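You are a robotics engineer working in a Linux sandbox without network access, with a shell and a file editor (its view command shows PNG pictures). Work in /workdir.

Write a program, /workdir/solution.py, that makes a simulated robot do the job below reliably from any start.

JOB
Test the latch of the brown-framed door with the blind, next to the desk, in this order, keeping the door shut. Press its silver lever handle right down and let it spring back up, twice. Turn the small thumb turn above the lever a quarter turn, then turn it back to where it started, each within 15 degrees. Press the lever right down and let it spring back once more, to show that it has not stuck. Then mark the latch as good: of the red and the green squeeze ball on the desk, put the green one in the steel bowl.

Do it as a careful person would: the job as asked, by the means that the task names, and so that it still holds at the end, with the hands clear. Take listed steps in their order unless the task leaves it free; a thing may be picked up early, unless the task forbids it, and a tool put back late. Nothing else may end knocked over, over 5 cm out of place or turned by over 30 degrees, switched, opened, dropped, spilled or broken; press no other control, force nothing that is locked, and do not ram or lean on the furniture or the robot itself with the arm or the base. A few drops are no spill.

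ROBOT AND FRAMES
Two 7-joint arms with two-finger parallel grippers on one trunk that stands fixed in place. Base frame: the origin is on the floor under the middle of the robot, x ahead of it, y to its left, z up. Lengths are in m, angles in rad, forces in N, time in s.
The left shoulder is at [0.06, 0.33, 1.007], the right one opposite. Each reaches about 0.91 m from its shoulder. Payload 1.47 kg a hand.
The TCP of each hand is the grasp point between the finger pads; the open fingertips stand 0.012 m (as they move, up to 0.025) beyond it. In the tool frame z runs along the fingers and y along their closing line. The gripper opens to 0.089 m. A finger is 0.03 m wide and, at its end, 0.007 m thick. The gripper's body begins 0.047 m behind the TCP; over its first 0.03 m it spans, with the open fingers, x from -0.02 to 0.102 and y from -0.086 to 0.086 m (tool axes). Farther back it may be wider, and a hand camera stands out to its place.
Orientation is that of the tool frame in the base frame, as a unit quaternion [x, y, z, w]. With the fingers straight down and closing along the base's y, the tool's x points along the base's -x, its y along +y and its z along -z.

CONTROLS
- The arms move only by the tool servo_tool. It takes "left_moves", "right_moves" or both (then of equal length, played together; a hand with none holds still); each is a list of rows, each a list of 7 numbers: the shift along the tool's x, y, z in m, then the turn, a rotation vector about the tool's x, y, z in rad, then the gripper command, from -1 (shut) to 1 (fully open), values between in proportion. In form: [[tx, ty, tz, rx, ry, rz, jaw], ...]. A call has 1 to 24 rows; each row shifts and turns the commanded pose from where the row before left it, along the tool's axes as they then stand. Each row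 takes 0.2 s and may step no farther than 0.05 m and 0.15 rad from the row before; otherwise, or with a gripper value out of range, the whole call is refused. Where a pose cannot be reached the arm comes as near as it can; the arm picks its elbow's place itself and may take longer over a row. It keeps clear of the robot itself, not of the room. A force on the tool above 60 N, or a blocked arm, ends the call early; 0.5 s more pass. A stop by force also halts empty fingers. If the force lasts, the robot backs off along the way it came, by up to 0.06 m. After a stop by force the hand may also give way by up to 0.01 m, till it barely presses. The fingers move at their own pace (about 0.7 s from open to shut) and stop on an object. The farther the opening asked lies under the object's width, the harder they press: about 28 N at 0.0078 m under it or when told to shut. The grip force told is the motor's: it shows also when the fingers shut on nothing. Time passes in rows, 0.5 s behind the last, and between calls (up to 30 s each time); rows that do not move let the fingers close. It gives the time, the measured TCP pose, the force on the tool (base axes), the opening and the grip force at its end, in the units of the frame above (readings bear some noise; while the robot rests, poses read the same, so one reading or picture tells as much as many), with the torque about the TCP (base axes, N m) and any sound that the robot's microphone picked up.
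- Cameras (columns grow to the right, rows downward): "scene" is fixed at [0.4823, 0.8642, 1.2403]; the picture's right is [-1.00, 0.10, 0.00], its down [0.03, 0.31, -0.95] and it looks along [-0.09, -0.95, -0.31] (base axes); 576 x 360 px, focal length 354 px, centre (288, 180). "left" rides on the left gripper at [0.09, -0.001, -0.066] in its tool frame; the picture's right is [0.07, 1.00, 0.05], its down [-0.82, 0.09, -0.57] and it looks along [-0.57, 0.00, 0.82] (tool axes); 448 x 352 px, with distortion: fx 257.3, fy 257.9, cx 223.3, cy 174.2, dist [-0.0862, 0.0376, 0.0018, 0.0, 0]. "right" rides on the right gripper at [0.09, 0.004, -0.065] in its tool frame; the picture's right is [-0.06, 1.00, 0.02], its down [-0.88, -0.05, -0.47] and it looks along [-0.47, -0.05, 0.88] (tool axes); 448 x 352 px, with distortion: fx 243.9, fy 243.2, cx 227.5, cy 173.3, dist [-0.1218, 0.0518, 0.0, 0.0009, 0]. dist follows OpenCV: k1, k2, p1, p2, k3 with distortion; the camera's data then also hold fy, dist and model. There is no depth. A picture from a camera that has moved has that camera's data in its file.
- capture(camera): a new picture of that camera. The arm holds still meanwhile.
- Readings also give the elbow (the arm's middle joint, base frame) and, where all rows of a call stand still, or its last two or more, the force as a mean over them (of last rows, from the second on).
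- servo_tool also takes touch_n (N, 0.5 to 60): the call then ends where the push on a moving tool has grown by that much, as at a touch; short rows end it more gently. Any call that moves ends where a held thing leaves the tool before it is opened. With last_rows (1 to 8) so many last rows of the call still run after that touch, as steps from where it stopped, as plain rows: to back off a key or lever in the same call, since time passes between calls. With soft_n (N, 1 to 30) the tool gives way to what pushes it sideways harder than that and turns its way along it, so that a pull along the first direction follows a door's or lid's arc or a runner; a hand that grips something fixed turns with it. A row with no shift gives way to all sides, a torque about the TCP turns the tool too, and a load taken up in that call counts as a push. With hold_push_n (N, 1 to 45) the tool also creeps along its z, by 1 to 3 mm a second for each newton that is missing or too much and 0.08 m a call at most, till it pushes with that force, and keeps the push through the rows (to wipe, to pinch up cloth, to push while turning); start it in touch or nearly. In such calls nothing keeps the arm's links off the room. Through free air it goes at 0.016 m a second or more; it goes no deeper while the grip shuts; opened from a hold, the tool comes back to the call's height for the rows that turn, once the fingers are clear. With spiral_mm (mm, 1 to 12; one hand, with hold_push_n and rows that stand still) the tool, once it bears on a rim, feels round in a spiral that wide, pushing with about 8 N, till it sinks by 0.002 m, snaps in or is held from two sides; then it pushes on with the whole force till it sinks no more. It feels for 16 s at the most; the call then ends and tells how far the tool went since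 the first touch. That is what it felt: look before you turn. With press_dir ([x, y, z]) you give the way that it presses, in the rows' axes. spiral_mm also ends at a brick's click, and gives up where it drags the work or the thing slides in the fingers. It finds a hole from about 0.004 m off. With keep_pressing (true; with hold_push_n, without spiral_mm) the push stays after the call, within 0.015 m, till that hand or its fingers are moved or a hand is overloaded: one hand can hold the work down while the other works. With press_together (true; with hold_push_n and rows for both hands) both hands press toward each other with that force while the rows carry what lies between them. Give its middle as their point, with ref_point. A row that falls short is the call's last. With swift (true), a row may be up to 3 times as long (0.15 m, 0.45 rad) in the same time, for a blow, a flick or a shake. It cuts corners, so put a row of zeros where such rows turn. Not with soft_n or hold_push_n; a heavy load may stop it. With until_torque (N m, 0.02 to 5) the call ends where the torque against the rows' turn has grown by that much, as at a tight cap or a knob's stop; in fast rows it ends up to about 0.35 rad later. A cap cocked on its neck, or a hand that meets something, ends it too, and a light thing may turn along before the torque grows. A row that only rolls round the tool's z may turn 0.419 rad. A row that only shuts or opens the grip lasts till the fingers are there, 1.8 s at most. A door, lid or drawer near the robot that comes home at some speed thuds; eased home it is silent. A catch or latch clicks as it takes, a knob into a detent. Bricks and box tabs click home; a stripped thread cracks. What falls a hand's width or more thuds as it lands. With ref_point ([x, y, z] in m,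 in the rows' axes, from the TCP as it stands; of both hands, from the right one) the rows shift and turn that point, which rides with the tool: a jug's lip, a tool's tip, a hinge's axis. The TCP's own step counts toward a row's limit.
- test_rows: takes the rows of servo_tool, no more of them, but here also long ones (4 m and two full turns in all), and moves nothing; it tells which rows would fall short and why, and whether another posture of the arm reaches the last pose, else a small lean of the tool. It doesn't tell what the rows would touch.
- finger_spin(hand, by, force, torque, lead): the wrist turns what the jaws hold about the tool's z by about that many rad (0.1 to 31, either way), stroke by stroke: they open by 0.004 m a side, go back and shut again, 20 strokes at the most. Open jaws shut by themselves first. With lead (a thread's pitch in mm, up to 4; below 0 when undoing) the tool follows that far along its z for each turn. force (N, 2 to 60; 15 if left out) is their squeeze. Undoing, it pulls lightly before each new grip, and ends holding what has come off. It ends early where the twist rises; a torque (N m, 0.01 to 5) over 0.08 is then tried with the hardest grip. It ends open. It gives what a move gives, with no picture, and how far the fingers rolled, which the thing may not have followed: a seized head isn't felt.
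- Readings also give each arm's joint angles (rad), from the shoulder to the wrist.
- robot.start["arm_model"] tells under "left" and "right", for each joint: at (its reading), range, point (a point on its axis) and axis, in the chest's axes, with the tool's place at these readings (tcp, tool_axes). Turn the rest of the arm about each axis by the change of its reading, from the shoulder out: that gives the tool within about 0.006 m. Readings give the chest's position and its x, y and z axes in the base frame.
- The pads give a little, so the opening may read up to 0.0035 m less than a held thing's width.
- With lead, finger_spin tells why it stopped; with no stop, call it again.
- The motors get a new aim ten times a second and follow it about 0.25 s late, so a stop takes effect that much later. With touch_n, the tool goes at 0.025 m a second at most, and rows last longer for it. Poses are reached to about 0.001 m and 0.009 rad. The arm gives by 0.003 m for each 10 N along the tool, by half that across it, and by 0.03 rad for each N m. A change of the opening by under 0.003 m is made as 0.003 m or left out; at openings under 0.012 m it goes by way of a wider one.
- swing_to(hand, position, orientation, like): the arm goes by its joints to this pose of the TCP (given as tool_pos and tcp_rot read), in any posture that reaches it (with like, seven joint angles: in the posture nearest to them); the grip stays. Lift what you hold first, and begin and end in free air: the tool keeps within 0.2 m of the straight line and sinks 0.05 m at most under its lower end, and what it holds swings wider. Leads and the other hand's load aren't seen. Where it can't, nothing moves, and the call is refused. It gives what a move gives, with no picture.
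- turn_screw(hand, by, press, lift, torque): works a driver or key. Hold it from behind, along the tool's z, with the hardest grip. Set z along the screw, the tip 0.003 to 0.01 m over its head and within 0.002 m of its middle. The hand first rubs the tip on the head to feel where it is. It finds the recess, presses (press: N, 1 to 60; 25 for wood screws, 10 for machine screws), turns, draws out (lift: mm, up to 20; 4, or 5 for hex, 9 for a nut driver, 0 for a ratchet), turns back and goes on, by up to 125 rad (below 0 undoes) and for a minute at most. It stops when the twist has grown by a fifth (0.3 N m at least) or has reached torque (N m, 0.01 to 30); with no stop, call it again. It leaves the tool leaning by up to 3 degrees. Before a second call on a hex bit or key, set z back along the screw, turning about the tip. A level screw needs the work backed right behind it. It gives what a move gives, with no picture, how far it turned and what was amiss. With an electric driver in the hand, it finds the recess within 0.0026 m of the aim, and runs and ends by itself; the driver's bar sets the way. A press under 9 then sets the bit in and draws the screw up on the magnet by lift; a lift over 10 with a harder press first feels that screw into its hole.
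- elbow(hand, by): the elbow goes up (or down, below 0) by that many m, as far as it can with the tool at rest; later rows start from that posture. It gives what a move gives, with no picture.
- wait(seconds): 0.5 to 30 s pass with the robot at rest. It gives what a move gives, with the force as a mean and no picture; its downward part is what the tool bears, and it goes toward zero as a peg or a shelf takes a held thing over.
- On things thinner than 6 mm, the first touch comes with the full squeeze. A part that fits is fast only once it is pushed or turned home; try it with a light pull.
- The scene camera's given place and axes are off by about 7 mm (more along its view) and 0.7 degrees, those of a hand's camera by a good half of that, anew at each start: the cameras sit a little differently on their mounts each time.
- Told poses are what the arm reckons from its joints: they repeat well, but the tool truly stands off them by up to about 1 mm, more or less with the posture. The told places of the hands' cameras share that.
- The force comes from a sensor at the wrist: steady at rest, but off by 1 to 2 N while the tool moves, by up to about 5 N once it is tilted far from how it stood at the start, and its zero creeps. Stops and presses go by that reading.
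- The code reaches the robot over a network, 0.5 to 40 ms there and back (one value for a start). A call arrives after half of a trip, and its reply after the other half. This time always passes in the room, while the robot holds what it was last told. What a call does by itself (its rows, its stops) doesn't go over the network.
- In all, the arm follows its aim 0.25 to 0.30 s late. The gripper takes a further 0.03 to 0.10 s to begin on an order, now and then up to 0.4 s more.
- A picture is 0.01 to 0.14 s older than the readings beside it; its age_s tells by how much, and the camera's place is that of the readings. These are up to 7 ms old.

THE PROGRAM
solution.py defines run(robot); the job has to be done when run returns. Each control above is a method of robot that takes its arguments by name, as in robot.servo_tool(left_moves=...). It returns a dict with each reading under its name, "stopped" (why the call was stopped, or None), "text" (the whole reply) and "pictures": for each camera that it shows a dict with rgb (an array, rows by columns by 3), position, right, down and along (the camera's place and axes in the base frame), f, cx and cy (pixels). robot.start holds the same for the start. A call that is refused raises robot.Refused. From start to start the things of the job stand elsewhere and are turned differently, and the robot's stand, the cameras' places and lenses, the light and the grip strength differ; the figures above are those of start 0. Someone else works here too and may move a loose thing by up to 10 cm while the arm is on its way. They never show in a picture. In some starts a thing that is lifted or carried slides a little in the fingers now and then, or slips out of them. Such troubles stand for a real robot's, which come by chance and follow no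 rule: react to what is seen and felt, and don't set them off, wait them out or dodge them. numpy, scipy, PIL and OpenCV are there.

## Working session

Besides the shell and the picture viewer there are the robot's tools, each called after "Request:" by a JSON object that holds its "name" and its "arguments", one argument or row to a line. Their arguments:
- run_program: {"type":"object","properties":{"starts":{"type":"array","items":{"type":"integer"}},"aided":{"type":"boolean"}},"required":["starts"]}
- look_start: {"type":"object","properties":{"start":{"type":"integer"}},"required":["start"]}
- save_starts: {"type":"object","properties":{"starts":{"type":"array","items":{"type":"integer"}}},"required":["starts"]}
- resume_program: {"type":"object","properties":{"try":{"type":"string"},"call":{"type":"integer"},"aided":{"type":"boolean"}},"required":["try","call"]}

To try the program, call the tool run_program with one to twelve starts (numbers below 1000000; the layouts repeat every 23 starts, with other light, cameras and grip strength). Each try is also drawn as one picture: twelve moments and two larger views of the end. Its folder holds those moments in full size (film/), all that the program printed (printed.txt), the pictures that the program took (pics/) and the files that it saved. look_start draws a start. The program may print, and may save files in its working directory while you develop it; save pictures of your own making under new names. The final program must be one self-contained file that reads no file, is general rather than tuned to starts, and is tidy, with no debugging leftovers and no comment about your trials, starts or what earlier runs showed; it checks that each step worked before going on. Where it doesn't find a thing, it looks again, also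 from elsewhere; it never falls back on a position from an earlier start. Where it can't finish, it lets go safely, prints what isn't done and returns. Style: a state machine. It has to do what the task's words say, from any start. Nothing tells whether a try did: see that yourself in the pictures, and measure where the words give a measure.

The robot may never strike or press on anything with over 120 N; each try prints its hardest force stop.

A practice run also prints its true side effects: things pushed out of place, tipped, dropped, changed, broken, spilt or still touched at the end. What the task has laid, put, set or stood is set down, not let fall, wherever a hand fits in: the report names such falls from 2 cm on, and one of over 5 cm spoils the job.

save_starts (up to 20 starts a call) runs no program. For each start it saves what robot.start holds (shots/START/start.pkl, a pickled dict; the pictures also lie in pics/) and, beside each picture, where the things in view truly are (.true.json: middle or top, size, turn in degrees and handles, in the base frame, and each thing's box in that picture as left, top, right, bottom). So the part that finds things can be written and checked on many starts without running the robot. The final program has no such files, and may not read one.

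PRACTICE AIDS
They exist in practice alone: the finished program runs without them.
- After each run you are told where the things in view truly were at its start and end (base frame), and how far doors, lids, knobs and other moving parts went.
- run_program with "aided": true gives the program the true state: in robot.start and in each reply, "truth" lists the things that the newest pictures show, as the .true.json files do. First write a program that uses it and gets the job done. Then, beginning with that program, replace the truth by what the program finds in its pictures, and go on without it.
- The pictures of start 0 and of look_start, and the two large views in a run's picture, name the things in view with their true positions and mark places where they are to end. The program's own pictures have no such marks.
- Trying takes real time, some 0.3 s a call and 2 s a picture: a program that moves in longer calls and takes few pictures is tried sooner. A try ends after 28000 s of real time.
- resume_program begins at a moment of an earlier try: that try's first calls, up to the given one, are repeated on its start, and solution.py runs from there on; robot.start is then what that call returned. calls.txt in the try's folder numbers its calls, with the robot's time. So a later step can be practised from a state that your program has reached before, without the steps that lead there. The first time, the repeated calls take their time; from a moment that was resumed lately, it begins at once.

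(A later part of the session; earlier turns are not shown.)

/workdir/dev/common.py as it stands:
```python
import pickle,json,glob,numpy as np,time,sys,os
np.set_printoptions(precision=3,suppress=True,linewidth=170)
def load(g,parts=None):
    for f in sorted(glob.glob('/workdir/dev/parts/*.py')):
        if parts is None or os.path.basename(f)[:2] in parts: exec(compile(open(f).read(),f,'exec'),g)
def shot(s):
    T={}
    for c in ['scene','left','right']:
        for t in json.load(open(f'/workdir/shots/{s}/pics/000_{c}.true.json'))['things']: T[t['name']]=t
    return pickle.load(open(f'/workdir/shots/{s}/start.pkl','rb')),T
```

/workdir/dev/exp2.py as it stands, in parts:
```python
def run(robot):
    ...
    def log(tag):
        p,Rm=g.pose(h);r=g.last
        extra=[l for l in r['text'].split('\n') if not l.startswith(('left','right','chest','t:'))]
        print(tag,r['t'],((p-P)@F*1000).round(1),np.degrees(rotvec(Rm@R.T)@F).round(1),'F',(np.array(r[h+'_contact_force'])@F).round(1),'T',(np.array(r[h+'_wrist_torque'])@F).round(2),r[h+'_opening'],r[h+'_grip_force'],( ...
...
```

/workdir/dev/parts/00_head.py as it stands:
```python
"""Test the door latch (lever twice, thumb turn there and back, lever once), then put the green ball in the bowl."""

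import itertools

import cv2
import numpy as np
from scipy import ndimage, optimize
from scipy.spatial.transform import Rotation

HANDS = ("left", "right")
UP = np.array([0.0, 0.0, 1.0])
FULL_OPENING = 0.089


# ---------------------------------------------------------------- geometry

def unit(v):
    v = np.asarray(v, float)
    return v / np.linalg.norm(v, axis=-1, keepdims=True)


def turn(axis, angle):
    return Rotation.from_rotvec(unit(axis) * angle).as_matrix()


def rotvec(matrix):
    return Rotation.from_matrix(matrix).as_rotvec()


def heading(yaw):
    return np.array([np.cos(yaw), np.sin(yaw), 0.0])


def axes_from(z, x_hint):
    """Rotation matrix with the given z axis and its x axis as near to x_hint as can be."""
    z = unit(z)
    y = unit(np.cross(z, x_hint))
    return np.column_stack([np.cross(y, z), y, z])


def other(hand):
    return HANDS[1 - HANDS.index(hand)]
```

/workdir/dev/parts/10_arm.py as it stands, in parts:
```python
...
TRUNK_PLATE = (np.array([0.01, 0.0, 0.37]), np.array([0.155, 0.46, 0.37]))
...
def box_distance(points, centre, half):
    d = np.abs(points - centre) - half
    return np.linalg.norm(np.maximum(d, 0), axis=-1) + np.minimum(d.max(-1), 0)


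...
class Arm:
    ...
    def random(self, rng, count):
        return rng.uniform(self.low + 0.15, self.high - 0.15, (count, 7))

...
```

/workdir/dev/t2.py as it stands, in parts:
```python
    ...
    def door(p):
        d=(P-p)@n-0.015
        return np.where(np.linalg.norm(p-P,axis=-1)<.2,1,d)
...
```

Request:
{"name": "run_program", "arguments": {
  "starts": [17],
  "aided": true
}}

```text
start 17: the program ran to its end; ended at 72 s after 62 calls; force stops 0; side effects: none; picture: runs/006_start17/film.png
truly, at the start (base frame, m): courtyard door lever middle [0.772, -0.243, 1.114], turned to -0.0 degrees (shut 0.0, open 40.0); courtyard door thumb turn middle [0.836, -0.182, 1.185], turned to -0.0 degrees (shut 0.0, open 90.0); green squeeze ball middle [0.347, 0.298, 0.849]; steel finger bath bowl middle [0.707, 0.335, 0.844], turned -83.0 degrees
truly, at the end (base frame, m): courtyard door lever middle [0.772, -0.243, 1.114], turned to -0.0 degrees (shut 0.0, open 40.0); courtyard door thumb turn middle [0.835, -0.182, 1.185], turned to -0.0 degrees (shut 0.0, open 90.0); green squeeze ball middle [0.347, 0.298, 0.849]; steel finger bath bowl middle [0.707, 0.335, 0.844], turned -83.0 degrees; courtyard door middle [0.813, -0.534, 1.212], turned to 0.0 degrees (shut 0.0, open 80.0)
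truly, parts that move: courtyard door lever turns from 0 (shut) to 40 (open) degrees: -0 at the start, -0 to 40 on the way, -0 at the end; courtyard door thumb turn turns from 0 (shut) to 90 (open) degrees: -0 at the start, -0 to 90 on the way, -0 at the end; courtyard door turns from 0 (shut) to 80 (open) degrees: 0 at the start, 0 to 0 on the way, 0 at the end
F [17.6 -4.2 38.8] T [ 0.23  0.25 -0.09] 0.0 21.8  []
up95 46.7 [ 76.3 -36.8  28.1] [ 0.  -0.   0.3] F [-0.4 -0.6  0.1] T [ 0.    0.   -0.06] 0.0 23.0  []
above 47.6 [ 90.5 -40.1  45.1] [ 0.  -0.  -0.2] F [-0.1 -0.2  0.1] T [ 0.01  0.   -0.02] 0.0 22.6  []
pre 51.0 [ -0.9 -20.3  70.8] [ 0.  -0.2  0.4] F [-0.2 -0.4  0.4] T [-0.02  0.02 -0.04] 0.028 0.1  []
touch 53.3 [-0.4 -7.3 70.7] [ 0.  -0.2  0.4] F [-0.2 -1.1  0.6] T [-0.05 -0.   -0.07] 0.028 0.1 stopped in row 8 (right hand): the force on the tool changed by as much as was asked; the commanded pose now lies on the row's line, as far along as the tool got []
back 54.0 [ -0.8 -10.9  70.9] [ 0.  -0.   0.4] F [-0.3 -0.2  0.3] T [-0.01 -0.   -0.06] 0.028 0.0  []
grip 55.5 [  0.1 -11.1  70.8] [ 0.  -0.   0.3] F [ 1.7 -0.6  1.1] T [-0.42  0.02 -0.15] 0.0084 27.9  []
turn0 56.5 [  0.1 -11.2  70.8] [-0.   9.7  0.2] F [1.7 0.8 0.4] T [-0.15 -0.07 -0.17] 0.0084 28.3  []
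turn1 57.4 [  0.1 -11.3  70.8] [-0.  19.4  0.2] F [1.9 0.4 0.4] T [ 0.35 -0.03 -0.26] 0.0084 27.6  []
turn2 58.1 [  0.1 -11.4  70.8] [-0. 29. -0.] F [1.6 0.6 0.2] T [ 0.31 -0.05 -0.26] 0.0084 28.0  []
turn3 58.8 [  0.1 -11.5  70.8] [-0. 39.  0.] F [2.1 1.1 0.6] T [ 0.19  0.04 -0.24] 0.0084 28.0  []
turn4 59.6 [  0.1 -11.2  70.8] [-0.  48.6  0.1] F [ 3.2 -1.   0.2] T [ 0.26  0.04 -0.43] 0.0084 27.9  []
turn5 60.3 [  0.1 -11.5  70.8] [-0.  58.4  0.1] F [ 2.3 -0.1  0.2] T [ 0.11 -0.03 -0.28] 0.0084 27.6  []
turn6 61.0 [  0.2 -11.4  70.8] [-0.1 67.9  0.1] F [ 2.5 -0.   0.4] T [ 0.03  0.   -0.28] 0.0084 27.9  []
turn7 61.8 [  0.1 -11.2  70.8] [-0.3 77.8 -0.1] F [2.5 0.4 0.5] T [ 0.02  0.02 -0.5 ] 0.0084 27.8  []
turn8 62.5 [  0.2 -11.3  70.7] [-0.  81.3  0. ] F [3.3 1.3 0.2] T [-0.08 -0.01  0.28] 0.0084 27.8  []
turn9 63.2 [  0.1 -11.5  70.8] [-0.3 84.8 -0.1] F [3.5 1.5 0.4] T [-0.08  0.01  0.33] 0.0084 28.9  []
turn10 64.0 [  0.1 -11.6  70.7] [ 0.1 88.2  0.1] F [1.8 0.6 0.2] T [-0.01  0.04 -0.53] 0.0084 28.0  ['heard: click']
turn11 64.7 [  0.1 -11.3  70.7] [-0.  90.3  0.1] F [ 3.3 -0.3  0.4] T [ 0.01 -0.57 -0.47] 0.0084 28.1  []
turn12 65.4 [ -0.1 -11.4  70.7] [ 0.1 93.2  0.1] F [2.5 1.1 0.2] T [-0.1  -0.95  0.19] 0.01 28.5  []
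back 69.5 [  0.1 -11.4  70.1] [ 0.2 -0.2  0.2] F [1.8 0.4 0.2] T [ 0.05  0.45 -0.15] 0.0084 27.6 stopped in row 18 (right hand): the torque grew by the amount asked; the commanded pose is now the measured one ['heard: click']
open 70.9 [  0.1 -11.4  70.1] [-0.  -0.9  0.2] F [-0.3 -0.6  0.3] T [-0.03  0.01 -0.05] 0.028 0.1  []
```

```bash
cd /workdir; sed -n 9,38p runs/006*/printed.txt
```

```text
pre 15.6 [ 89.3 -80.6  44.5] [-0.1 -0.1 -0.1] F [-0.4 -0.3  0.1] T [ 0.    0.   -0.06] 0.0 23.0  []
above 16.8 [ 89.6 -39.1  34. ] [ 0.1  0.1 -0.1] F [-0.1 -0.4  0.1] T [ 0.    0.   -0.04] 0.0 23.0  []
down60 19.7 [ 88.9 -40.3  -9.8] [1.7 0.5 0. ] F [-2.9 -1.1 19.4] T [ 0.08  0.13 -0.08] 0.0 22.5  []
still 20.6 [ 88.9 -40.3 -10. ] [1.6 0.5 0.1] F [-2.9 -0.6 19.5] T [ 0.09  0.13 -0.07] 0.0 22.5  []
up60 23.6 [ 90.4 -39.3  34.3] [ 0.2  0.1 -0.1] F [-0.1 -0.3  0.2] T [-0.01  0.01 -0.04] 0.0 22.5  []
down15 24.7 [ 89.8 -39.9  23. ] [ 0.5  0.2 -0. ] F [-0.5  0.1  5.5] T [ 0.02  0.   -0.03] 0.0 22.2  []
down15 25.8 [ 90.1 -40.   12.6] [1.  0.3 0. ] F [-1.2  0.8 11. ] T [ 0.05  0.06 -0.05] 0.0 22.7  []
down15 27.0 [ 89.  -40.1   1.3] [1.4 0.5 0.2] F [-3.3 -0.2 15.2] T [ 0.11  0.11 -0.1 ] 0.0 22.7  []
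down15 28.1 [ 88.7 -40.3 -10. ] [1.6 0.5 0.2] F [-2.6 -1.  19.6] T [ 0.08  0.12 -0.05] 0.0 22.9  []
up60 31.0 [ 89.8 -39.7  34.5] [ 0.2  0.1 -0.1] F [-0.2 -0.5 -0.3] T [ 0.06  0.   -0.04] 0.0 22.4  []
above 31.8 [ 90.  -39.9  33. ] [ 0.2  0.1 -0.1] F [-0.2 -0.1  0.2] T [ 0.01  0.   -0.05] 0.0 22.5  []
down70 35.1 [ 81.8 -39.4 -18.6] [ 1.5  0.2 -0.4] F [ 6.3 -4.4 21.4] T [ 0.09 -0.   -0.1 ] 0.0 22.8  []
step0 35.8 [ 81.  -39.8 -20.8] [ 1.5  0.2 -0.5] F [ 7.4 -5.1 22.2] T [ 0.06 -0.02 -0.08] 0.0 22.8  []
step1 36.5 [ 79.9 -39.5 -23.2] [ 1.7  0.2 -0.5] F [ 7.8 -3.9 23.1] T [ 0.07 -0.03 -0.11] 0.0 22.2  []
step2 37.3 [ 78.9 -39.5 -25.2] [ 1.7  0.1 -0.7] F [ 9.2 -4.6 23.8] T [ 0.04 -0.01 -0.06] 0.0 22.8  []
step3 38.0 [ 78.3 -39.7 -26.8] [ 1.9  0.3 -0.9] F [10.2 -3.2 25.3] T [ 0.13  0.09 -0.1 ] 0.0 22.9  []
step4 38.7 [ 77.2 -39.7 -28.2] [ 1.9  0.6 -0.9] F [10.9 -5.  27. ] T [ 0.07  0.18 -0.11] 0.0 23.1  []
step5 39.5 [ 76.1 -39.8 -30.7] [ 2.   0.6 -0.9] F [11.4 -5.2 28.5] T [ 0.02  0.19 -0.13] 0.0 22.8  []
step6 40.2 [ 74.9 -39.7 -32.7] [ 2.   0.6 -1.1] F [11.9 -6.2 29.8] T [ 0.04  0.21 -0.12] 0.0 22.6  ['heard: thud']
step7 40.9 [ 74.1 -39.9 -33.3] [ 2.2  0.7 -1.2] F [13.5 -5.  31.9] T [ 0.1   0.22 -0.09] 0.0 22.8  []
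step8 41.6 [ 74.1 -40.  -33.4] [ 2.6  0.8 -1.4] F [15.8 -4.5 36.1] T [ 0.13  0.24 -0.13] 0.0 21.9  []
step9 42.4 [ 74.1 -40.1 -33.5] [ 2.9  0.9 -1.7] F [17.6 -4.2 38.8] T [ 0.23  0.25 -0.09] 0.0 21.8  []
up95 46.7 [ 76.3 -36.8  28.1] [ 0.  -0.   0.3] F [-0.4 -0.6  0.1] T [ 0.    0.   -0.06] 0.0 23.0  []
above 47.6 [ 90.5 -40.1  45.1] [ 0.  -0.  -0.2] F [-0.1 -0.2  0.1] T [ 0.01  0.   -0.02] 0.0 22.6  []
pre 51.0 [ -0.9 -20.3  70.8] [ 0.  -0.2  0.4] F [-0.2 -0.4  0.4] T [-0.02  0.02 -0.04] 0.028 0.1  []
touch 53.3 [-0.4 -7.3 70.7] [ 0.  -0.2  0.4] F [-0.2 -1.1  0.6] T [-0.05 -0.   -0.07] 0.028 0.1 stopped in row 8 (right hand): the force on the tool changed by as much as was asked; the commanded pose now lies on the row's line, as far along as the tool got []
back 54.0 [ -0.8 -10.9  70.9] [ 0.  -0.   0.4] F [-0.3 -0.2  0.3] T [-0.01 -0.   -0.06] 0.028 0.0  []
grip 55.5 [  0.1 -11.1  70.8] [ 0.  -0.   0.3] F [ 1.7 -0.6  1.1] T [-0.42  0.02 -0.15] 0.0084 27.9  []
turn0 56.5 [  0.1 -11.2  70.8] [-0.   9.7  0.2] F [1.7 0.8 0.4] T [-0.15 -0.07 -0.17] 0.0084 28.3  []
turn1 57.4 [  0.1 -11.3  70.8] [-0.  19.4  0.2] F [1.9 0.4 0.4] T [ 0.35 -0.03 -0.26] 0.0084 27.6  []
```

```bash
cd /workdir/dev && cat > parts/20_view.py <<'E'
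# ---------------------------------------------------------------- pictures

class View:
    """One picture with its camera. Points are in the base frame, pixels are (column, row)."""

    def __init__(self, picture):
        self.rgb = np.asarray(picture["rgb"], np.float32)
        self.grey = cv2.GaussianBlur(self.rgb[..., 1:].mean(2), (0, 0), 0.7)
        self.position = np.array(picture["position"], float)
        self.axes = np.column_stack([picture["right"], picture["down"], picture["along"]])
        self.focal = np.array([picture["f"], picture.get("fy", picture["f"])])
        self.centre = np.array([picture["cx"], picture["cy"]]) - 0.5
        self.dist = np.array(picture.get("dist", np.zeros(5)), float)

    def _distort(self, xy):
        k1, k2, p1, p2, k3 = self.dist
        x, y = xy[..., 0], xy[..., 1]
        r2 = np.minimum(x * x + y * y, 2.0)
        radial = 1 + r2 * (k1 + r2 * (k2 + r2 * k3))
        return np.stack([x * radial + 2 * p1 * x * y + p2 * (r2 + 2 * x * x),
                         y * radial + p1 * (r2 + 2 * y * y) + 2 * p2 * x * y], axis=-1)

    def project(self, points):
        local = (points - self.position) @ self.axes
        xy = np.where(local[..., 2:] > 0.01, local[..., :2] / np.maximum(local[..., 2:], 0.01), 4.0)
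        return self._distort(np.clip(xy, -4, 4)) * self.focal + self.centre

    def rays(self, pixels):
        seen = (np.asarray(pixels, float) - self.centre) / self.focal
        xy = seen.copy()
        for _ in range(10):
            xy += seen - self._distort(xy)
        return unit(np.concatenate([xy, np.ones_like(xy[..., :1])], axis=-1) @ self.axes.T)

    def sample(self, points, image=None, outside=np.nan):
        """The grey value, or that of another image of this view, where the points appear."""
        pixels = self.project(points)
        image = self.grey if image is None else image
        return ndimage.map_coordinates(image, [pixels[..., 1], pixels[..., 0]], order=1, cval=outside)

    def remounted(self, correction):
        """This view with its camera shifted and turned (six numbers, in the camera's own axes)."""
        view = copy.copy(self)
        view.position = self.position + self.axes @ correction[:3]
        view.axes = self.axes @ Rotation.from_rotvec(correction[3:]).as_matrix()
        return view


# A thing as one camera sees it: it lies at origin + direction * ratio * size.
Sighting = namedtuple("Sighting", "origin direction ratio")
Thing = namedtuple("Thing", "centre size")


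def sighting_of(view, centre, size):
    return Sighting(view.position, unit(centre - view.position), np.linalg.norm(centre - view.position) / size)


def locate(sightings, size, size_spread=0.15):
    """The thing that best explains the sightings, given its rough size, and the worst misfit in spreads."""
    rows, targets = [np.array([[0, 0, 0, 1 / (size * size_spread)]])], [[1 / size_spread]]
    for origin, direction, ratio in sightings:
        along = np.outer(direction, direction)
        weight = (np.eye(3) - along) / (0.002 + 0.01 * ratio * size) + along / (0.06 * ratio * size)
        rows.append(weight @ np.column_stack([np.eye(3), -ratio * direction]))
        targets.append(weight @ origin)
    rows, targets = np.vstack(rows), np.concatenate(targets)
    solution = np.linalg.lstsq(rows, targets, rcond=None)[0]
    return Thing(solution[:3], solution[3]), np.abs(rows @ solution - targets).max()


def triangulate(sightings, size):
    """The thing on which most sightings agree, from directions far enough apart, or None."""
    sightings = [s for s in sightings if s is not None][-8:]
    for count in range(len(sightings), 1, -1):
        fits = [locate(group, size) for group in itertools.combinations(sightings, count)
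                if min(a.direction @ b.direction for a in group for b in group) < np.cos(0.15)]
        thing, misfit = min(fits, key=lambda fit: fit[1], default=(None, np.inf))
        if misfit < 2.5:
            return thing
    return None


E
cat > parts/30_latch.py <<'E'
# ---------------------------------------------------------------- seeing the latch

ROSE_SPACING = 0.07                 # rough distance between the two round plates, refined from the pictures
ROSE_RADII = np.array([0.34, 0.41])  # of the thumb turn's plate and the lever's, as parts of the latch's size


class Latch:
    """The door's fittings: centre is the face of the thumb turn's plate, yaw the way into the door."""

    def __init__(self, centre, yaw, spacing, size):
        self.centre, self.yaw, self.spacing, self.size = np.array(centre), yaw, spacing, size
        self.inward = heading(yaw)
        self.right = np.cross(self.inward, UP)
        self.blade_front = self.centre - 0.37 * size * self.inward
        self.lever_pivot = self.centre - spacing * UP - 0.76 * size * self.inward
        self.lever_length = 1.7 * size
        self.lever_radius = 0.12 * size

    def spoke(self, angle):
        """Directions in the door's plane, clockwise from its right."""
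        return np.multiply.outer(np.cos(angle), self.right) - np.multiply.outer(np.sin(angle), UP)


def bright_spots(view, count=30):
    """Pixel and radius of the spots that stand out most from a darker ground."""
    image = np.log(view.grey + 5)
    radii = 3.5 * 1.3 ** np.arange(10)
    stack = []
    for radius in radii:
        smooth = cv2.GaussianBlur(image, (0, 0), 0.35 * radius)
        around = [ndimage.shift(smooth, np.round(1.6 * radius * heading(a)[:2]), order=0, mode="nearest")
                  for a in np.arange(10) * np.pi / 5]
        stack.append(cv2.GaussianBlur(image, (0, 0), 0.55 * radius) - np.sort(around, axis=0)[3:8].mean(0))
    stack = np.array(stack)
    peaks = np.argwhere((stack == ndimage.maximum_filter(stack, (3, 7, 7))) & (stack > 0.1))
    peaks = peaks[np.argsort(-stack[tuple(peaks.T)])[:count]]
    return [(np.array([column, row]), radii[level]) for level, row, column in peaks]


def rose_contrast(view, poses):
    """For rows (x, y, z, yaw): how clearly two bright plates stand there, one over the other, on a dark stile."""
    ring = np.array([heading(a)[:2] for a in (np.arange(12) + 0.5) * np.pi / 6])
    plates = [((0, 0), ROSE_RADII[0]), ((0, -1), ROSE_RADII[1])]
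    stile = [(side, height) for side in (-0.3, 0.3) for height in (-2.6, -2.2, -1.8, 0.6, 0.8, 1.0)]
    pattern = np.array([middle + part * radius * ring for part in (0.75, 1.3) for middle, radius in plates] + [stile])
    right = np.column_stack([np.sin(poses[:, 3]), -np.cos(poses[:, 3]), np.zeros(len(poses))])
    offsets = pattern[..., :1] * right[:, None, None] + pattern[..., 1:] * UP
    values = np.log(view.sample(poses[:, None, None, :3] + ROSE_SPACING * offsets) + 5)
    bright = np.sort(np.nan_to_num(values[:, :2], nan=2.0), axis=2)[..., :6].mean(2)
    dark = np.sort(np.nan_to_num(values[:, 2:], nan=5.0), axis=2)[..., 4:11].mean(2)
    return bright.min(1) - dark.max(1)


def sight_latch(view):
    """Where a picture shows the thumb turn's plate, or None."""
    rng = np.random.default_rng(0)
    best, best_score = None, 0.25
    for pixel, radius in bright_spots(view):
        ray = view.rays(pixel)
        across = axes_from(ray, UP + 1e-3)
        for drop in (0, 1):
            distance = view.focal[0] * ROSE_RADII[drop] * ROSE_SPACING / radius
            pose = np.append(view.position + distance * ray + drop * ROSE_SPACING * UP, np.arctan2(ray[1], ray[0]))
            facing = pose[3]
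            for spread, needed in ((1.0, -0.1), (0.5, 0.05), (0.25, 0.15), (0.12, 0.15)):
                shifts = rng.normal(0, spread, (150, 3)) * [0.006, 0.006, 0.25 * distance] @ across.T
                poses = np.vstack([pose, pose + np.column_stack([shifts, rng.normal(0, 0.6 * spread, 150)])])
                poses[:, 3] = np.clip(poses[:, 3], facing - 1.1, facing + 1.1)
                scores = rose_contrast(view, poses)
                pose, score = poses[scores.argmax()], scores.max()
                if score < needed:
                    break
            if score > best_score:
                best, best_score = pose, score
    view.score = best_score  #DEV
    return None if best is None else sighting_of(view, best[:3], ROSE_SPACING)


def door_yaw(views, centre):
    """The way into the door, from the level edges on it (slats, rails, lever), or None if too few show."""
    yaws = np.radians(np.arange(-110, 70, 0.25))
    inward = np.array([heading(yaw) for yaw in yaws])
    right = np.cross(inward, UP)
    votes = np.zeros(len(yaws))
    for view in views:
        image = np.clip(110 * np.log(view.grey / 25 + 1), 0, 255)
        image = np.clip(128 + 3 * (image - cv2.GaussianBlur(image, (0, 0), 6)), 0, 255).astype(np.uint8)
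        lines = cv2.createLineSegmentDetector().detect(image)[0]
        if lines is None:
            continue
        ends = lines.reshape(-1, 2, 2)
        length = np.linalg.norm(ends[:, 0] - ends[:, 1], axis=1)[:, None]
        a, b = view.rays(ends[:, 0]), view.rays(ends[:, 1])
        normal, middle = unit(np.cross(a, b)), unit(a + b)
        distance = inward @ (centre - view.position) / np.maximum(middle @ inward.T, 1e-3)
        sideways = right @ (view.position - centre) + distance * (middle @ right.T)
        height = view.position[2] + distance * middle[:, 2:]
        on_door = (distance > 0) & (sideways > 0) & (sideways < 0.6) & (height > -0.1) & (length > 15)
        skew = (normal @ right.T) / np.sqrt(1.01 - (middle @ right.T) ** 2)
        telling = np.minimum(1, 3 * np.abs(middle[:, 2:])) * (np.abs(normal[:, 2:]) > 0.05)
        votes += (on_door * telling * length * np.exp(-0.5 * (skew / 0.015) ** 2)).sum(0)
    door_yaw.votes = votes  #DEV
    return yaws[votes.argmax()] if votes.max() > 150 else None


def trace_roses(view, latch, height_ratio, reach):
    """Rays (camera axes) to the rims of the two plates, looked for near where the latch has them."""
    angles = np.arange(48) * np.pi / 24
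    parts = np.linspace(1 - reach, 1 + reach, 41)
    spokes = latch.spoke(angles) * [1, 1, height_ratio]
    rims = []
    for plate, radius in enumerate(ROSE_RADII * latch.size):
        points = latch.centre - plate * latch.spacing * UP + radius * parts[:, None] * spokes[:, None]
        values = view.sample(points)
        ceiling = np.median(np.nan_to_num(values[:, :8]))
        fall = np.nan_to_num(-ndimage.gaussian_filter1d(np.minimum(values, 1.2 * ceiling), 1.5, axis=1, order=1))
        at = fall.argmax(1)
        good = (at > 1) & (at < 39) & (values[:, -1] < 0.75 * ceiling) & (fall.max(1) > 0.4 * np.median(fall.max(1)))
        rims.append(unit(points[good, at[good]] - view.position) @ view.axes)
    return rims


def measure_latch(views, rough):
    """Fit the latch to one hand's close views, together with the error in that camera's mounting.

    Gives the latch and the camera's correction, or None if the plates do not fit the pictures.
    """
    def misfit(x, rims, yaw):
        latch, errors = Latch(x[:3], *x[3:6]), []
        for view, pair in zip(views, rims):
            view = view.remounted(x[7:])
            for plate, local in enumerate(pair):
                rays = local @ view.axes.T
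                distance = (latch.centre - view.position) @ latch.inward / (rays @ latch.inward)
                offset = view.position + distance[:, None] * rays - latch.centre + plate * latch.spacing * UP
                radius = np.hypot(offset @ latch.right, offset[:, 2] / x[6])
                errors.append((radius - ROSE_RADII[plate] * latch.size) * view.focal[0] / distance)
        pixels = np.concatenate(errors)
        softened = np.sign(pixels) * np.sqrt(np.log1p((pixels / 0.7) ** 2)) * 0.5
        priors = [(x[3] - yaw) / 0.005, (x[4] / x[5] - 1) / 0.1, (x[6] - 1) / 0.08, *x[7:10] / 0.003, *x[10:] / 0.005]
        return np.concatenate([softened, priors]), pixels

    x = np.array([*rough.centre, rough.yaw, rough.spacing, rough.size, 1, 0, 0, 0, 0, 0, 0])
    for reach in (0.45, 0.35, 0.25, 0.18, 0.18):
        corrected = [view.remounted(x[7:]) for view in views]
        yaw = door_yaw(corrected, x[:3])
        if yaw is None or abs(yaw - rough.yaw) > 0.15:
            yaw = rough.yaw
        rims = [trace_roses(view, Latch(x[:3], *x[3:6]), x[6], reach) for view in corrected]
        x = optimize.least_squares(lambda x: misfit(x, rims, yaw)[0], x, x_scale=0.01, max_nfev=30).x
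    fitting = np.abs(misfit(x, rims, yaw)[1]) < 1.0
    measure_latch.info = (x, fitting.sum() / len(views), len(fitting) / len(views), rims)  #DEV
    if fitting.sum() < 30 * len(views) or not 0.6 < x[5] / ROSE_SPACING < 1.4:
        return None
    return Latch(x[:3], *x[3:6]), x[7:]


def bar_angle(views, latch, centre, span, half_width, angles):
    """Of the angles (clockwise from the door's right), the one along which a bar's long edges run."""
    along = np.linspace(*span, 21)[:, None, None] * latch.spoke(angles)[:, None, None]
    across = np.linspace(-half_width, half_width, 31)[:, None] * latch.spoke(angles + np.pi / 2)[:, None, None]
    scores = np.zeros(len(angles))
    for view in views:
        slope = np.nan_to_num(np.diff(np.log(view.sample(centre + along + across) + 20), axis=2))
        scores += (np.median(slope, axis=1) ** 2).sum(1)
    bar_angle.scores = scores  #DEV
    return angles[ndimage.gaussian_filter1d(scores, 1.5).argmax()]


def blade_angle(views, latch):
    """How far the thumb turn's blade stands clockwise from upright."""
    half = 0.2 * latch.size
    return bar_angle(views, latch, latch.blade_front, (-half, half), half / 2, np.radians(np.arange(45, 225))) - np.pi / 2


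def lever_angle(view, latch):
    """How far the lever hangs below level, judged where it passes in front of the dark stile."""
    span = (0.3 * latch.size, 0.7 * latch.size)
    return bar_angle([view], latch, latch.lever_pivot, span, 1.7 * latch.lever_radius, np.radians(np.arange(-20, 60)))


E
cat > parts/40_desk.py <<'E'
# ---------------------------------------------------------------- seeing the balls and the bowl

RED, GREEN = 0, 1
BALL_RADIUS, BOWL_RADIUS, BOWL_HEIGHT = 0.03, 0.063, 0.053  # rough sizes, refined from the pictures


def colourfulness(view, channel):
    """How far one colour channel stands above the other two, from about 0 for grey to 1."""
    rgb = cv2.GaussianBlur(view.rgb, (0, 0), 0.8)
    return (rgb[..., channel] - np.delete(rgb, channel, axis=2).max(2)) / (rgb[..., channel] + 25)


def sight_ball(view, channel):
    """Where a picture shows the red or the green ball, or None. Part of its outline may be hidden."""
    strength = colourfulness(view, channel)
    peak = ndimage.minimum_filter(strength, 7).max()
    if peak < (0.4 if channel == RED else 0.2):
        return None
    mask = cv2.morphologyEx((strength > 0.5 * peak).astype(np.uint8), cv2.MORPH_OPEN, np.ones((5, 5)))
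    outline = max(cv2.findContours(mask, cv2.RETR_EXTERNAL, cv2.CHAIN_APPROX_NONE)[0], key=cv2.contourArea)[:, 0]
    outline = outline[((outline > 1) & (outline < np.array(mask.shape[::-1]) - 2)).all(1)]
    if len(outline) < 30:
        return None
    rays = view.rays(outline)
    trios = rays[np.random.default_rng(0).integers(len(rays), size=(200, 3))]
    axes = np.cross(trios[:, 1] - trios[:, 0], trios[:, 2] - trios[:, 0]) + 1e-12
    axes = unit(axes) * np.sign(axes @ rays[0])[:, None]
    radii = np.arccos(np.clip((axes * trios[:, 0]).sum(1), -1, 1))[:, None]
    tolerance = 0.04 * np.linalg.norm(rays.std(0)) + 0.7 / view.focal[0]
    on_cone = (np.abs(np.arccos(np.clip(axes @ rays.T, -1, 1)) - radii) < tolerance) & (radii < 0.5)
    rays = rays[on_cone[on_cone.sum(1).argmax()]]
    if len(rays) < 25:
        return None
    cone = np.linalg.lstsq(rays, np.ones(len(rays)), rcond=None)[0]
    angle = np.arccos(min(1 / np.linalg.norm(cone), 1 - 1e-6))
    if len(rays) < 2.2 * angle * view.focal[0]:
        return None
    return Sighting(view.position, unit(cone), 1 / np.sin(angle))


def sight_bowl(view, near, reach, radii=np.arange(0.048, 0.08, 0.002), needed=0.45):
    """Where a picture shows the bowl's rim, within reach of a point at about the rim's height, or None."""
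    cell, border = 0.002, 50
    steps = cell * np.arange(-int(reach / cell) - border, int(reach / cell) + border + 1)
    plane = near + np.stack(np.broadcast_arrays(steps[:, None], steps, 0.0), axis=-1)
    coloured = np.maximum(colourfulness(view, RED), colourfulness(view, GREEN)) > 0.2
    hidden = view.sample(plane, cv2.dilate(coloured.astype(np.float32), np.ones((7, 7))), outside=1.0)
    image = np.log(view.sample(plane, outside=0.0) + 20)
    slope = ndimage.gaussian_filter(image, 0.8, order=(1, 0)) + 1j * ndimage.gaussian_filter(image, 0.8, order=(0, 1))
    edges = slope ** 2 / (np.abs(slope) ** 2 + 0.03 ** 2) * (ndimage.maximum_filter(hidden, 5) < 0.5)

    offset = np.add.outer(np.arange(-border, border + 1), 1j * np.arange(-border, border + 1)) + 1e-9
    scores = []
    for radius in radii:
        ring = np.exp(-0.5 * ((np.abs(offset) - radius / cell) / 0.6) ** 2)
        kernel = ring * np.conj(offset / np.abs(offset)) ** 2 / ring.sum()
        scores.append(signal.fftconvolve(edges, kernel, "same").real)
    scores = np.array(scores) * (box_distance(plane * [1, 1, 0], *TRUNK_PLATE) > 0.05)
    scores *= np.linalg.norm(plane - near, axis=-1) < reach
    view.score = scores.max()  #DEV
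    if scores.max() < needed:
        return None
    top = ndimage.label(scores > 0.85 * scores.max())[0]
    level, row, column = np.nonzero(top == top.flat[scores.argmax()])
    weights = scores[level, row, column] - 0.85 * scores.max()
    return sighting_of(view, np.average(plane[row, column], 0, weights), np.average(radii[level], 0, weights))


E
python3 - <<'E'
s=open('parts/00_head.py').read()
s=s.replace("import itertools\n","import copy\nimport itertools\nfrom collections import namedtuple\n").replace("ndimage, optimize","ndimage, optimize, signal")
open('parts/00_head.py','w').write(s)
E
cat > t4.py <<'E'
from common import *
load(globals())
def err(s,p,size):
    if s is None: return 'None'
    d=p-s.origin
    return f'{np.linalg.norm(np.cross(d,s.direction))*1000:.0f}mm x{s.ratio*size/np.linalg.norm(d):.2f}'
for s in range(20):
    st,T=shot(s)
    L=T['courtyard door lever'];n=unit(L['axis']);P=np.array(L['pivot']);U=np.array(T['courtyard door thumb turn']['pivot'])
    B=T['steel finger bath bowl'];G=T['green squeeze ball'];rim=np.array([*B['centre'][:2],B['foot_top_z'][1]]);g=np.array(G['centre'])
    V=[View(st['pictures'][c]) for c in ('scene','left','right')]
    o=f'{s:2d} L:';t=time.time()
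    for v in V: o+=f' [{err(sight_latch(v),U+.02*n,(U-P)[2])} {v.score:.2f}]'
    y=door_yaw(V,U+.02*n);o+=f' yaw {np.degrees(y-np.arctan2(n[1],n[0])) if y else 99:.1f} {door_yaw.votes.max():.0f} {time.time()-t:.1f}s G:'
    for v in V: o+=f' [{err(sight_ball(v,GREEN),g,G["top_z"]-g[2])}]'
    o+=' B:';t=time.time()
    for v in V: o+=f' [{err(sight_bowl(v,g+.023*UP,.55),rim,B["size"][0]/2)} {v.score:.2f}]'
    print(o,f'{time.time()-t:.1f}s')
V=[View(pickle.load(open(f,'rb'))['pictures']['right']) for f in sorted(glob.glob('../runs/003_start8/v*right*.pkl'))][:5]
st,T=shot(8);L=T['courtyard door lever'];n=unit(L['axis']);U=np.array(T['courtyard door thumb turn']['pivot']);F=np.column_stack([np.cross(n,UP),n,UP])
S=[sight_latch(v) for v in V];print([(err(a,U+.02*n,.072),v.score) for a,v in zip(S,V)])
th=triangulate(S,ROSE_SPACING);print((th.centre-U)@F,th.size)
la,c=measure_latch(V,Latch(th.centre,door_yaw(V,th.centre),th.size,th.size));print((la.centre-U)@F*1000,np.degrees(la.yaw),measure_latch.info[0][4:]*1000,measure_latch.info[1:3])
print([np.degrees([blade_angle([v.remounted(c)],la),lever_angle(v.remounted(c),la)]) for v in V])
E
python3 t4.py
```

```text
 0 L: [None 0.25] [None 0.25] [5mm x0.90 0.30] yaw -0.5 2252 1.2s G: [13mm x1.08] [8mm x1.04] [None] B: [14mm x0.99 0.73] [7mm x0.99 0.79] [None 0.37] 2.1s
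 1 L: [5mm x0.93 0.70] [None 0.25] [None 0.25] yaw -0.6 1578 1.1s G: [10mm x1.06] [7mm x1.04] [None] B: [11mm x1.01 0.60] [6mm x1.01 0.64] [None 0.39] 1.8s
 2 L: [12mm x0.99 0.65] [None 0.25] [None 0.25] yaw -0.1 1616 1.2s G: [18mm x1.01] [5mm x0.98] [1mm x1.00] B: [506mm x1.46 0.64] [8mm x1.00 0.58] [3mm x1.01 0.58] 1.8s
 3 L: [31mm x1.01 0.40] [None 0.25] [86mm x0.75 0.53] yaw -0.3 3457 1.2s G: [25mm x1.03] [5mm x1.04] [None] B: [24mm x1.01 0.70] [5mm x1.04 0.67] [None 0.36] 1.8s
 4 L: [14mm x0.95 0.65] [None 0.25] [4mm x1.06 0.31] yaw -0.7 1417 1.1s G: [10mm x1.03] [6mm x1.03] [4mm x1.06] B: [12mm x1.01 0.60] [None 0.39] [8mm x1.05 0.61] 1.8s
 5 L: [15mm x0.93 0.55] [None 0.25] [8mm x1.15 0.65] yaw 0.1 892 1.1s G: [1mm x1.01] [10mm x1.04] [5mm x1.05] B: [5mm x0.98 0.65] [12mm x1.02 0.75] [3mm x1.02 0.68] 1.8s
 6 L: [835mm x0.45 0.41] [None 0.25] [3mm x1.00 0.28] yaw 0.0 972 1.2s G: [15mm x1.05] [3mm x0.99] [None] B: [220mm x1.53 0.68] [2mm x1.03 0.86] [None 0.36] 1.9s
 7 L: [30mm x0.99 0.51] [None 0.25] [None 0.25] yaw 0.5 5545 1.1s G: [22mm x1.04] [6mm x1.06] [7mm x1.06] B: [25mm x0.99 0.74] [8mm x1.02 0.64] [10mm x1.01 0.55] 1.8s
 8 L: [13mm x0.99 0.58] [None 0.25] [None 0.25] yaw 0.0 5099 1.2s G: [9mm x1.02] [3mm x1.02] [None] B: [8mm x1.00 0.68] [3mm x1.01 0.80] [None 0.40] 1.7s
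 9 L: [4mm x0.94 0.33] [None 0.25] [None 0.25] yaw -0.3 2197 1.1s G: [6mm x1.05] [2mm x1.04] [8mm x1.08] B: [7mm x1.02 0.62] [None 0.44] [4mm x1.02 0.68] 1.9s
10 L: [13mm x0.98 0.26] [15mm x1.01 0.42] [4mm x0.88 0.43] yaw -0.3 6307 1.2s G: [10mm x1.05] [9mm x1.03] [None] B: [7mm x0.99 0.50] [10mm x1.00 0.48] [None 0.35] 2.1s
11 L: [None 0.25] [None 0.25] [9mm x0.99 0.61] yaw 0.2 911 1.2s G: [7mm x1.01] [5mm x1.03] [5mm x1.07] B: [7mm x1.01 0.59] [3mm x1.02 0.86] [6mm x1.01 0.61] 1.9s
12 L: [None 0.25] [None 0.25] [74mm x2.32 0.31] yaw -0.1 2056 1.2s G: [15mm x1.03] [6mm x0.98] [None] B: [506mm x1.36 0.69] [8mm x1.01 0.64] [None 0.38] 1.8s
13 L: [11mm x1.00 0.55] [None 0.25] [11mm x1.25 0.26] yaw 0.2 936 1.1s G: [14mm x1.06] [7mm x1.03] [10mm x1.04] B: [15mm x1.02 0.78] [7mm x1.03 0.89] [11mm x1.02 0.68] 2.0s
14 L: [15mm x0.99 0.73] [None 0.25] [423mm x1.08 0.34] yaw -0.4 7225 1.2s G: [12mm x1.02] [7mm x1.03] [None] B: [12mm x1.01 0.66] [40mm x1.17 0.45] [None 0.35] 1.7s
15 L: [None 0.25] [None 0.25] [None 0.25] yaw -0.4 4580 1.2s G: [3mm x1.02] [5mm x1.00] [None] B: [2mm x1.02 0.63] [4mm x1.02 0.85] [None 0.29] 2.0s
16 L: [783mm x0.28 0.37] [None 0.25] [3mm x0.97 0.68] yaw 0.0 1267 1.2s G: [5mm x1.07] [6mm x1.01] [8mm x1.03] B: [5mm x1.03 0.59] [5mm x1.04 0.76] [9mm x1.00 0.61] 2.0s
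17 L: [None 0.25] [None 0.25] [312mm x0.28 0.37] yaw 0.3 5363 1.2s G: [9mm x1.05] [4mm x1.04] [None] B: [13mm x0.99 0.56] [5mm x1.02 0.52] [None 0.38] 2.0s
18 L: [None 0.25] [None 0.25] [None 0.25] yaw 0.6 939 1.2s G: [16mm x1.04] [3mm x0.99] [None] B: [15mm x1.01 0.66] [5mm x1.02 0.89] [8mm x1.01 0.60] 1.9s
19 L: [16mm x0.93 0.37] [46mm x1.86 0.27] [None 0.25] yaw -0.3 5824 1.2s G: [21mm x1.03] [5mm x1.04] [None] B: [19mm x1.00 0.82] [4mm x1.00 0.75] [260mm x0.84 0.68] 2.0s
[('6mm x0.97', np.float32(0.79084516)), ('1mm x0.86', np.float32(0.66393065)), ('5mm x1.02', np.float32(0.6617062)), ('5mm x0.98', np.float32(1.0160599)), ('5mm x0.92', np.float32(0.731869))]
[0.002 0.017 0.002] 0.07512509158423362
[-2.653 17.977  0.402] -43.257774441289534 [  72.587   75.677 1052.044   -3.539   -0.904    5.183    5.773   -5.794   -3.352] (np.float64(55.0), 82.0)
[array([ 1., -3.]), array([82., 12.]), array([ 1., -1.]), array([0., 2.]), array([ 0., -1.])]
```

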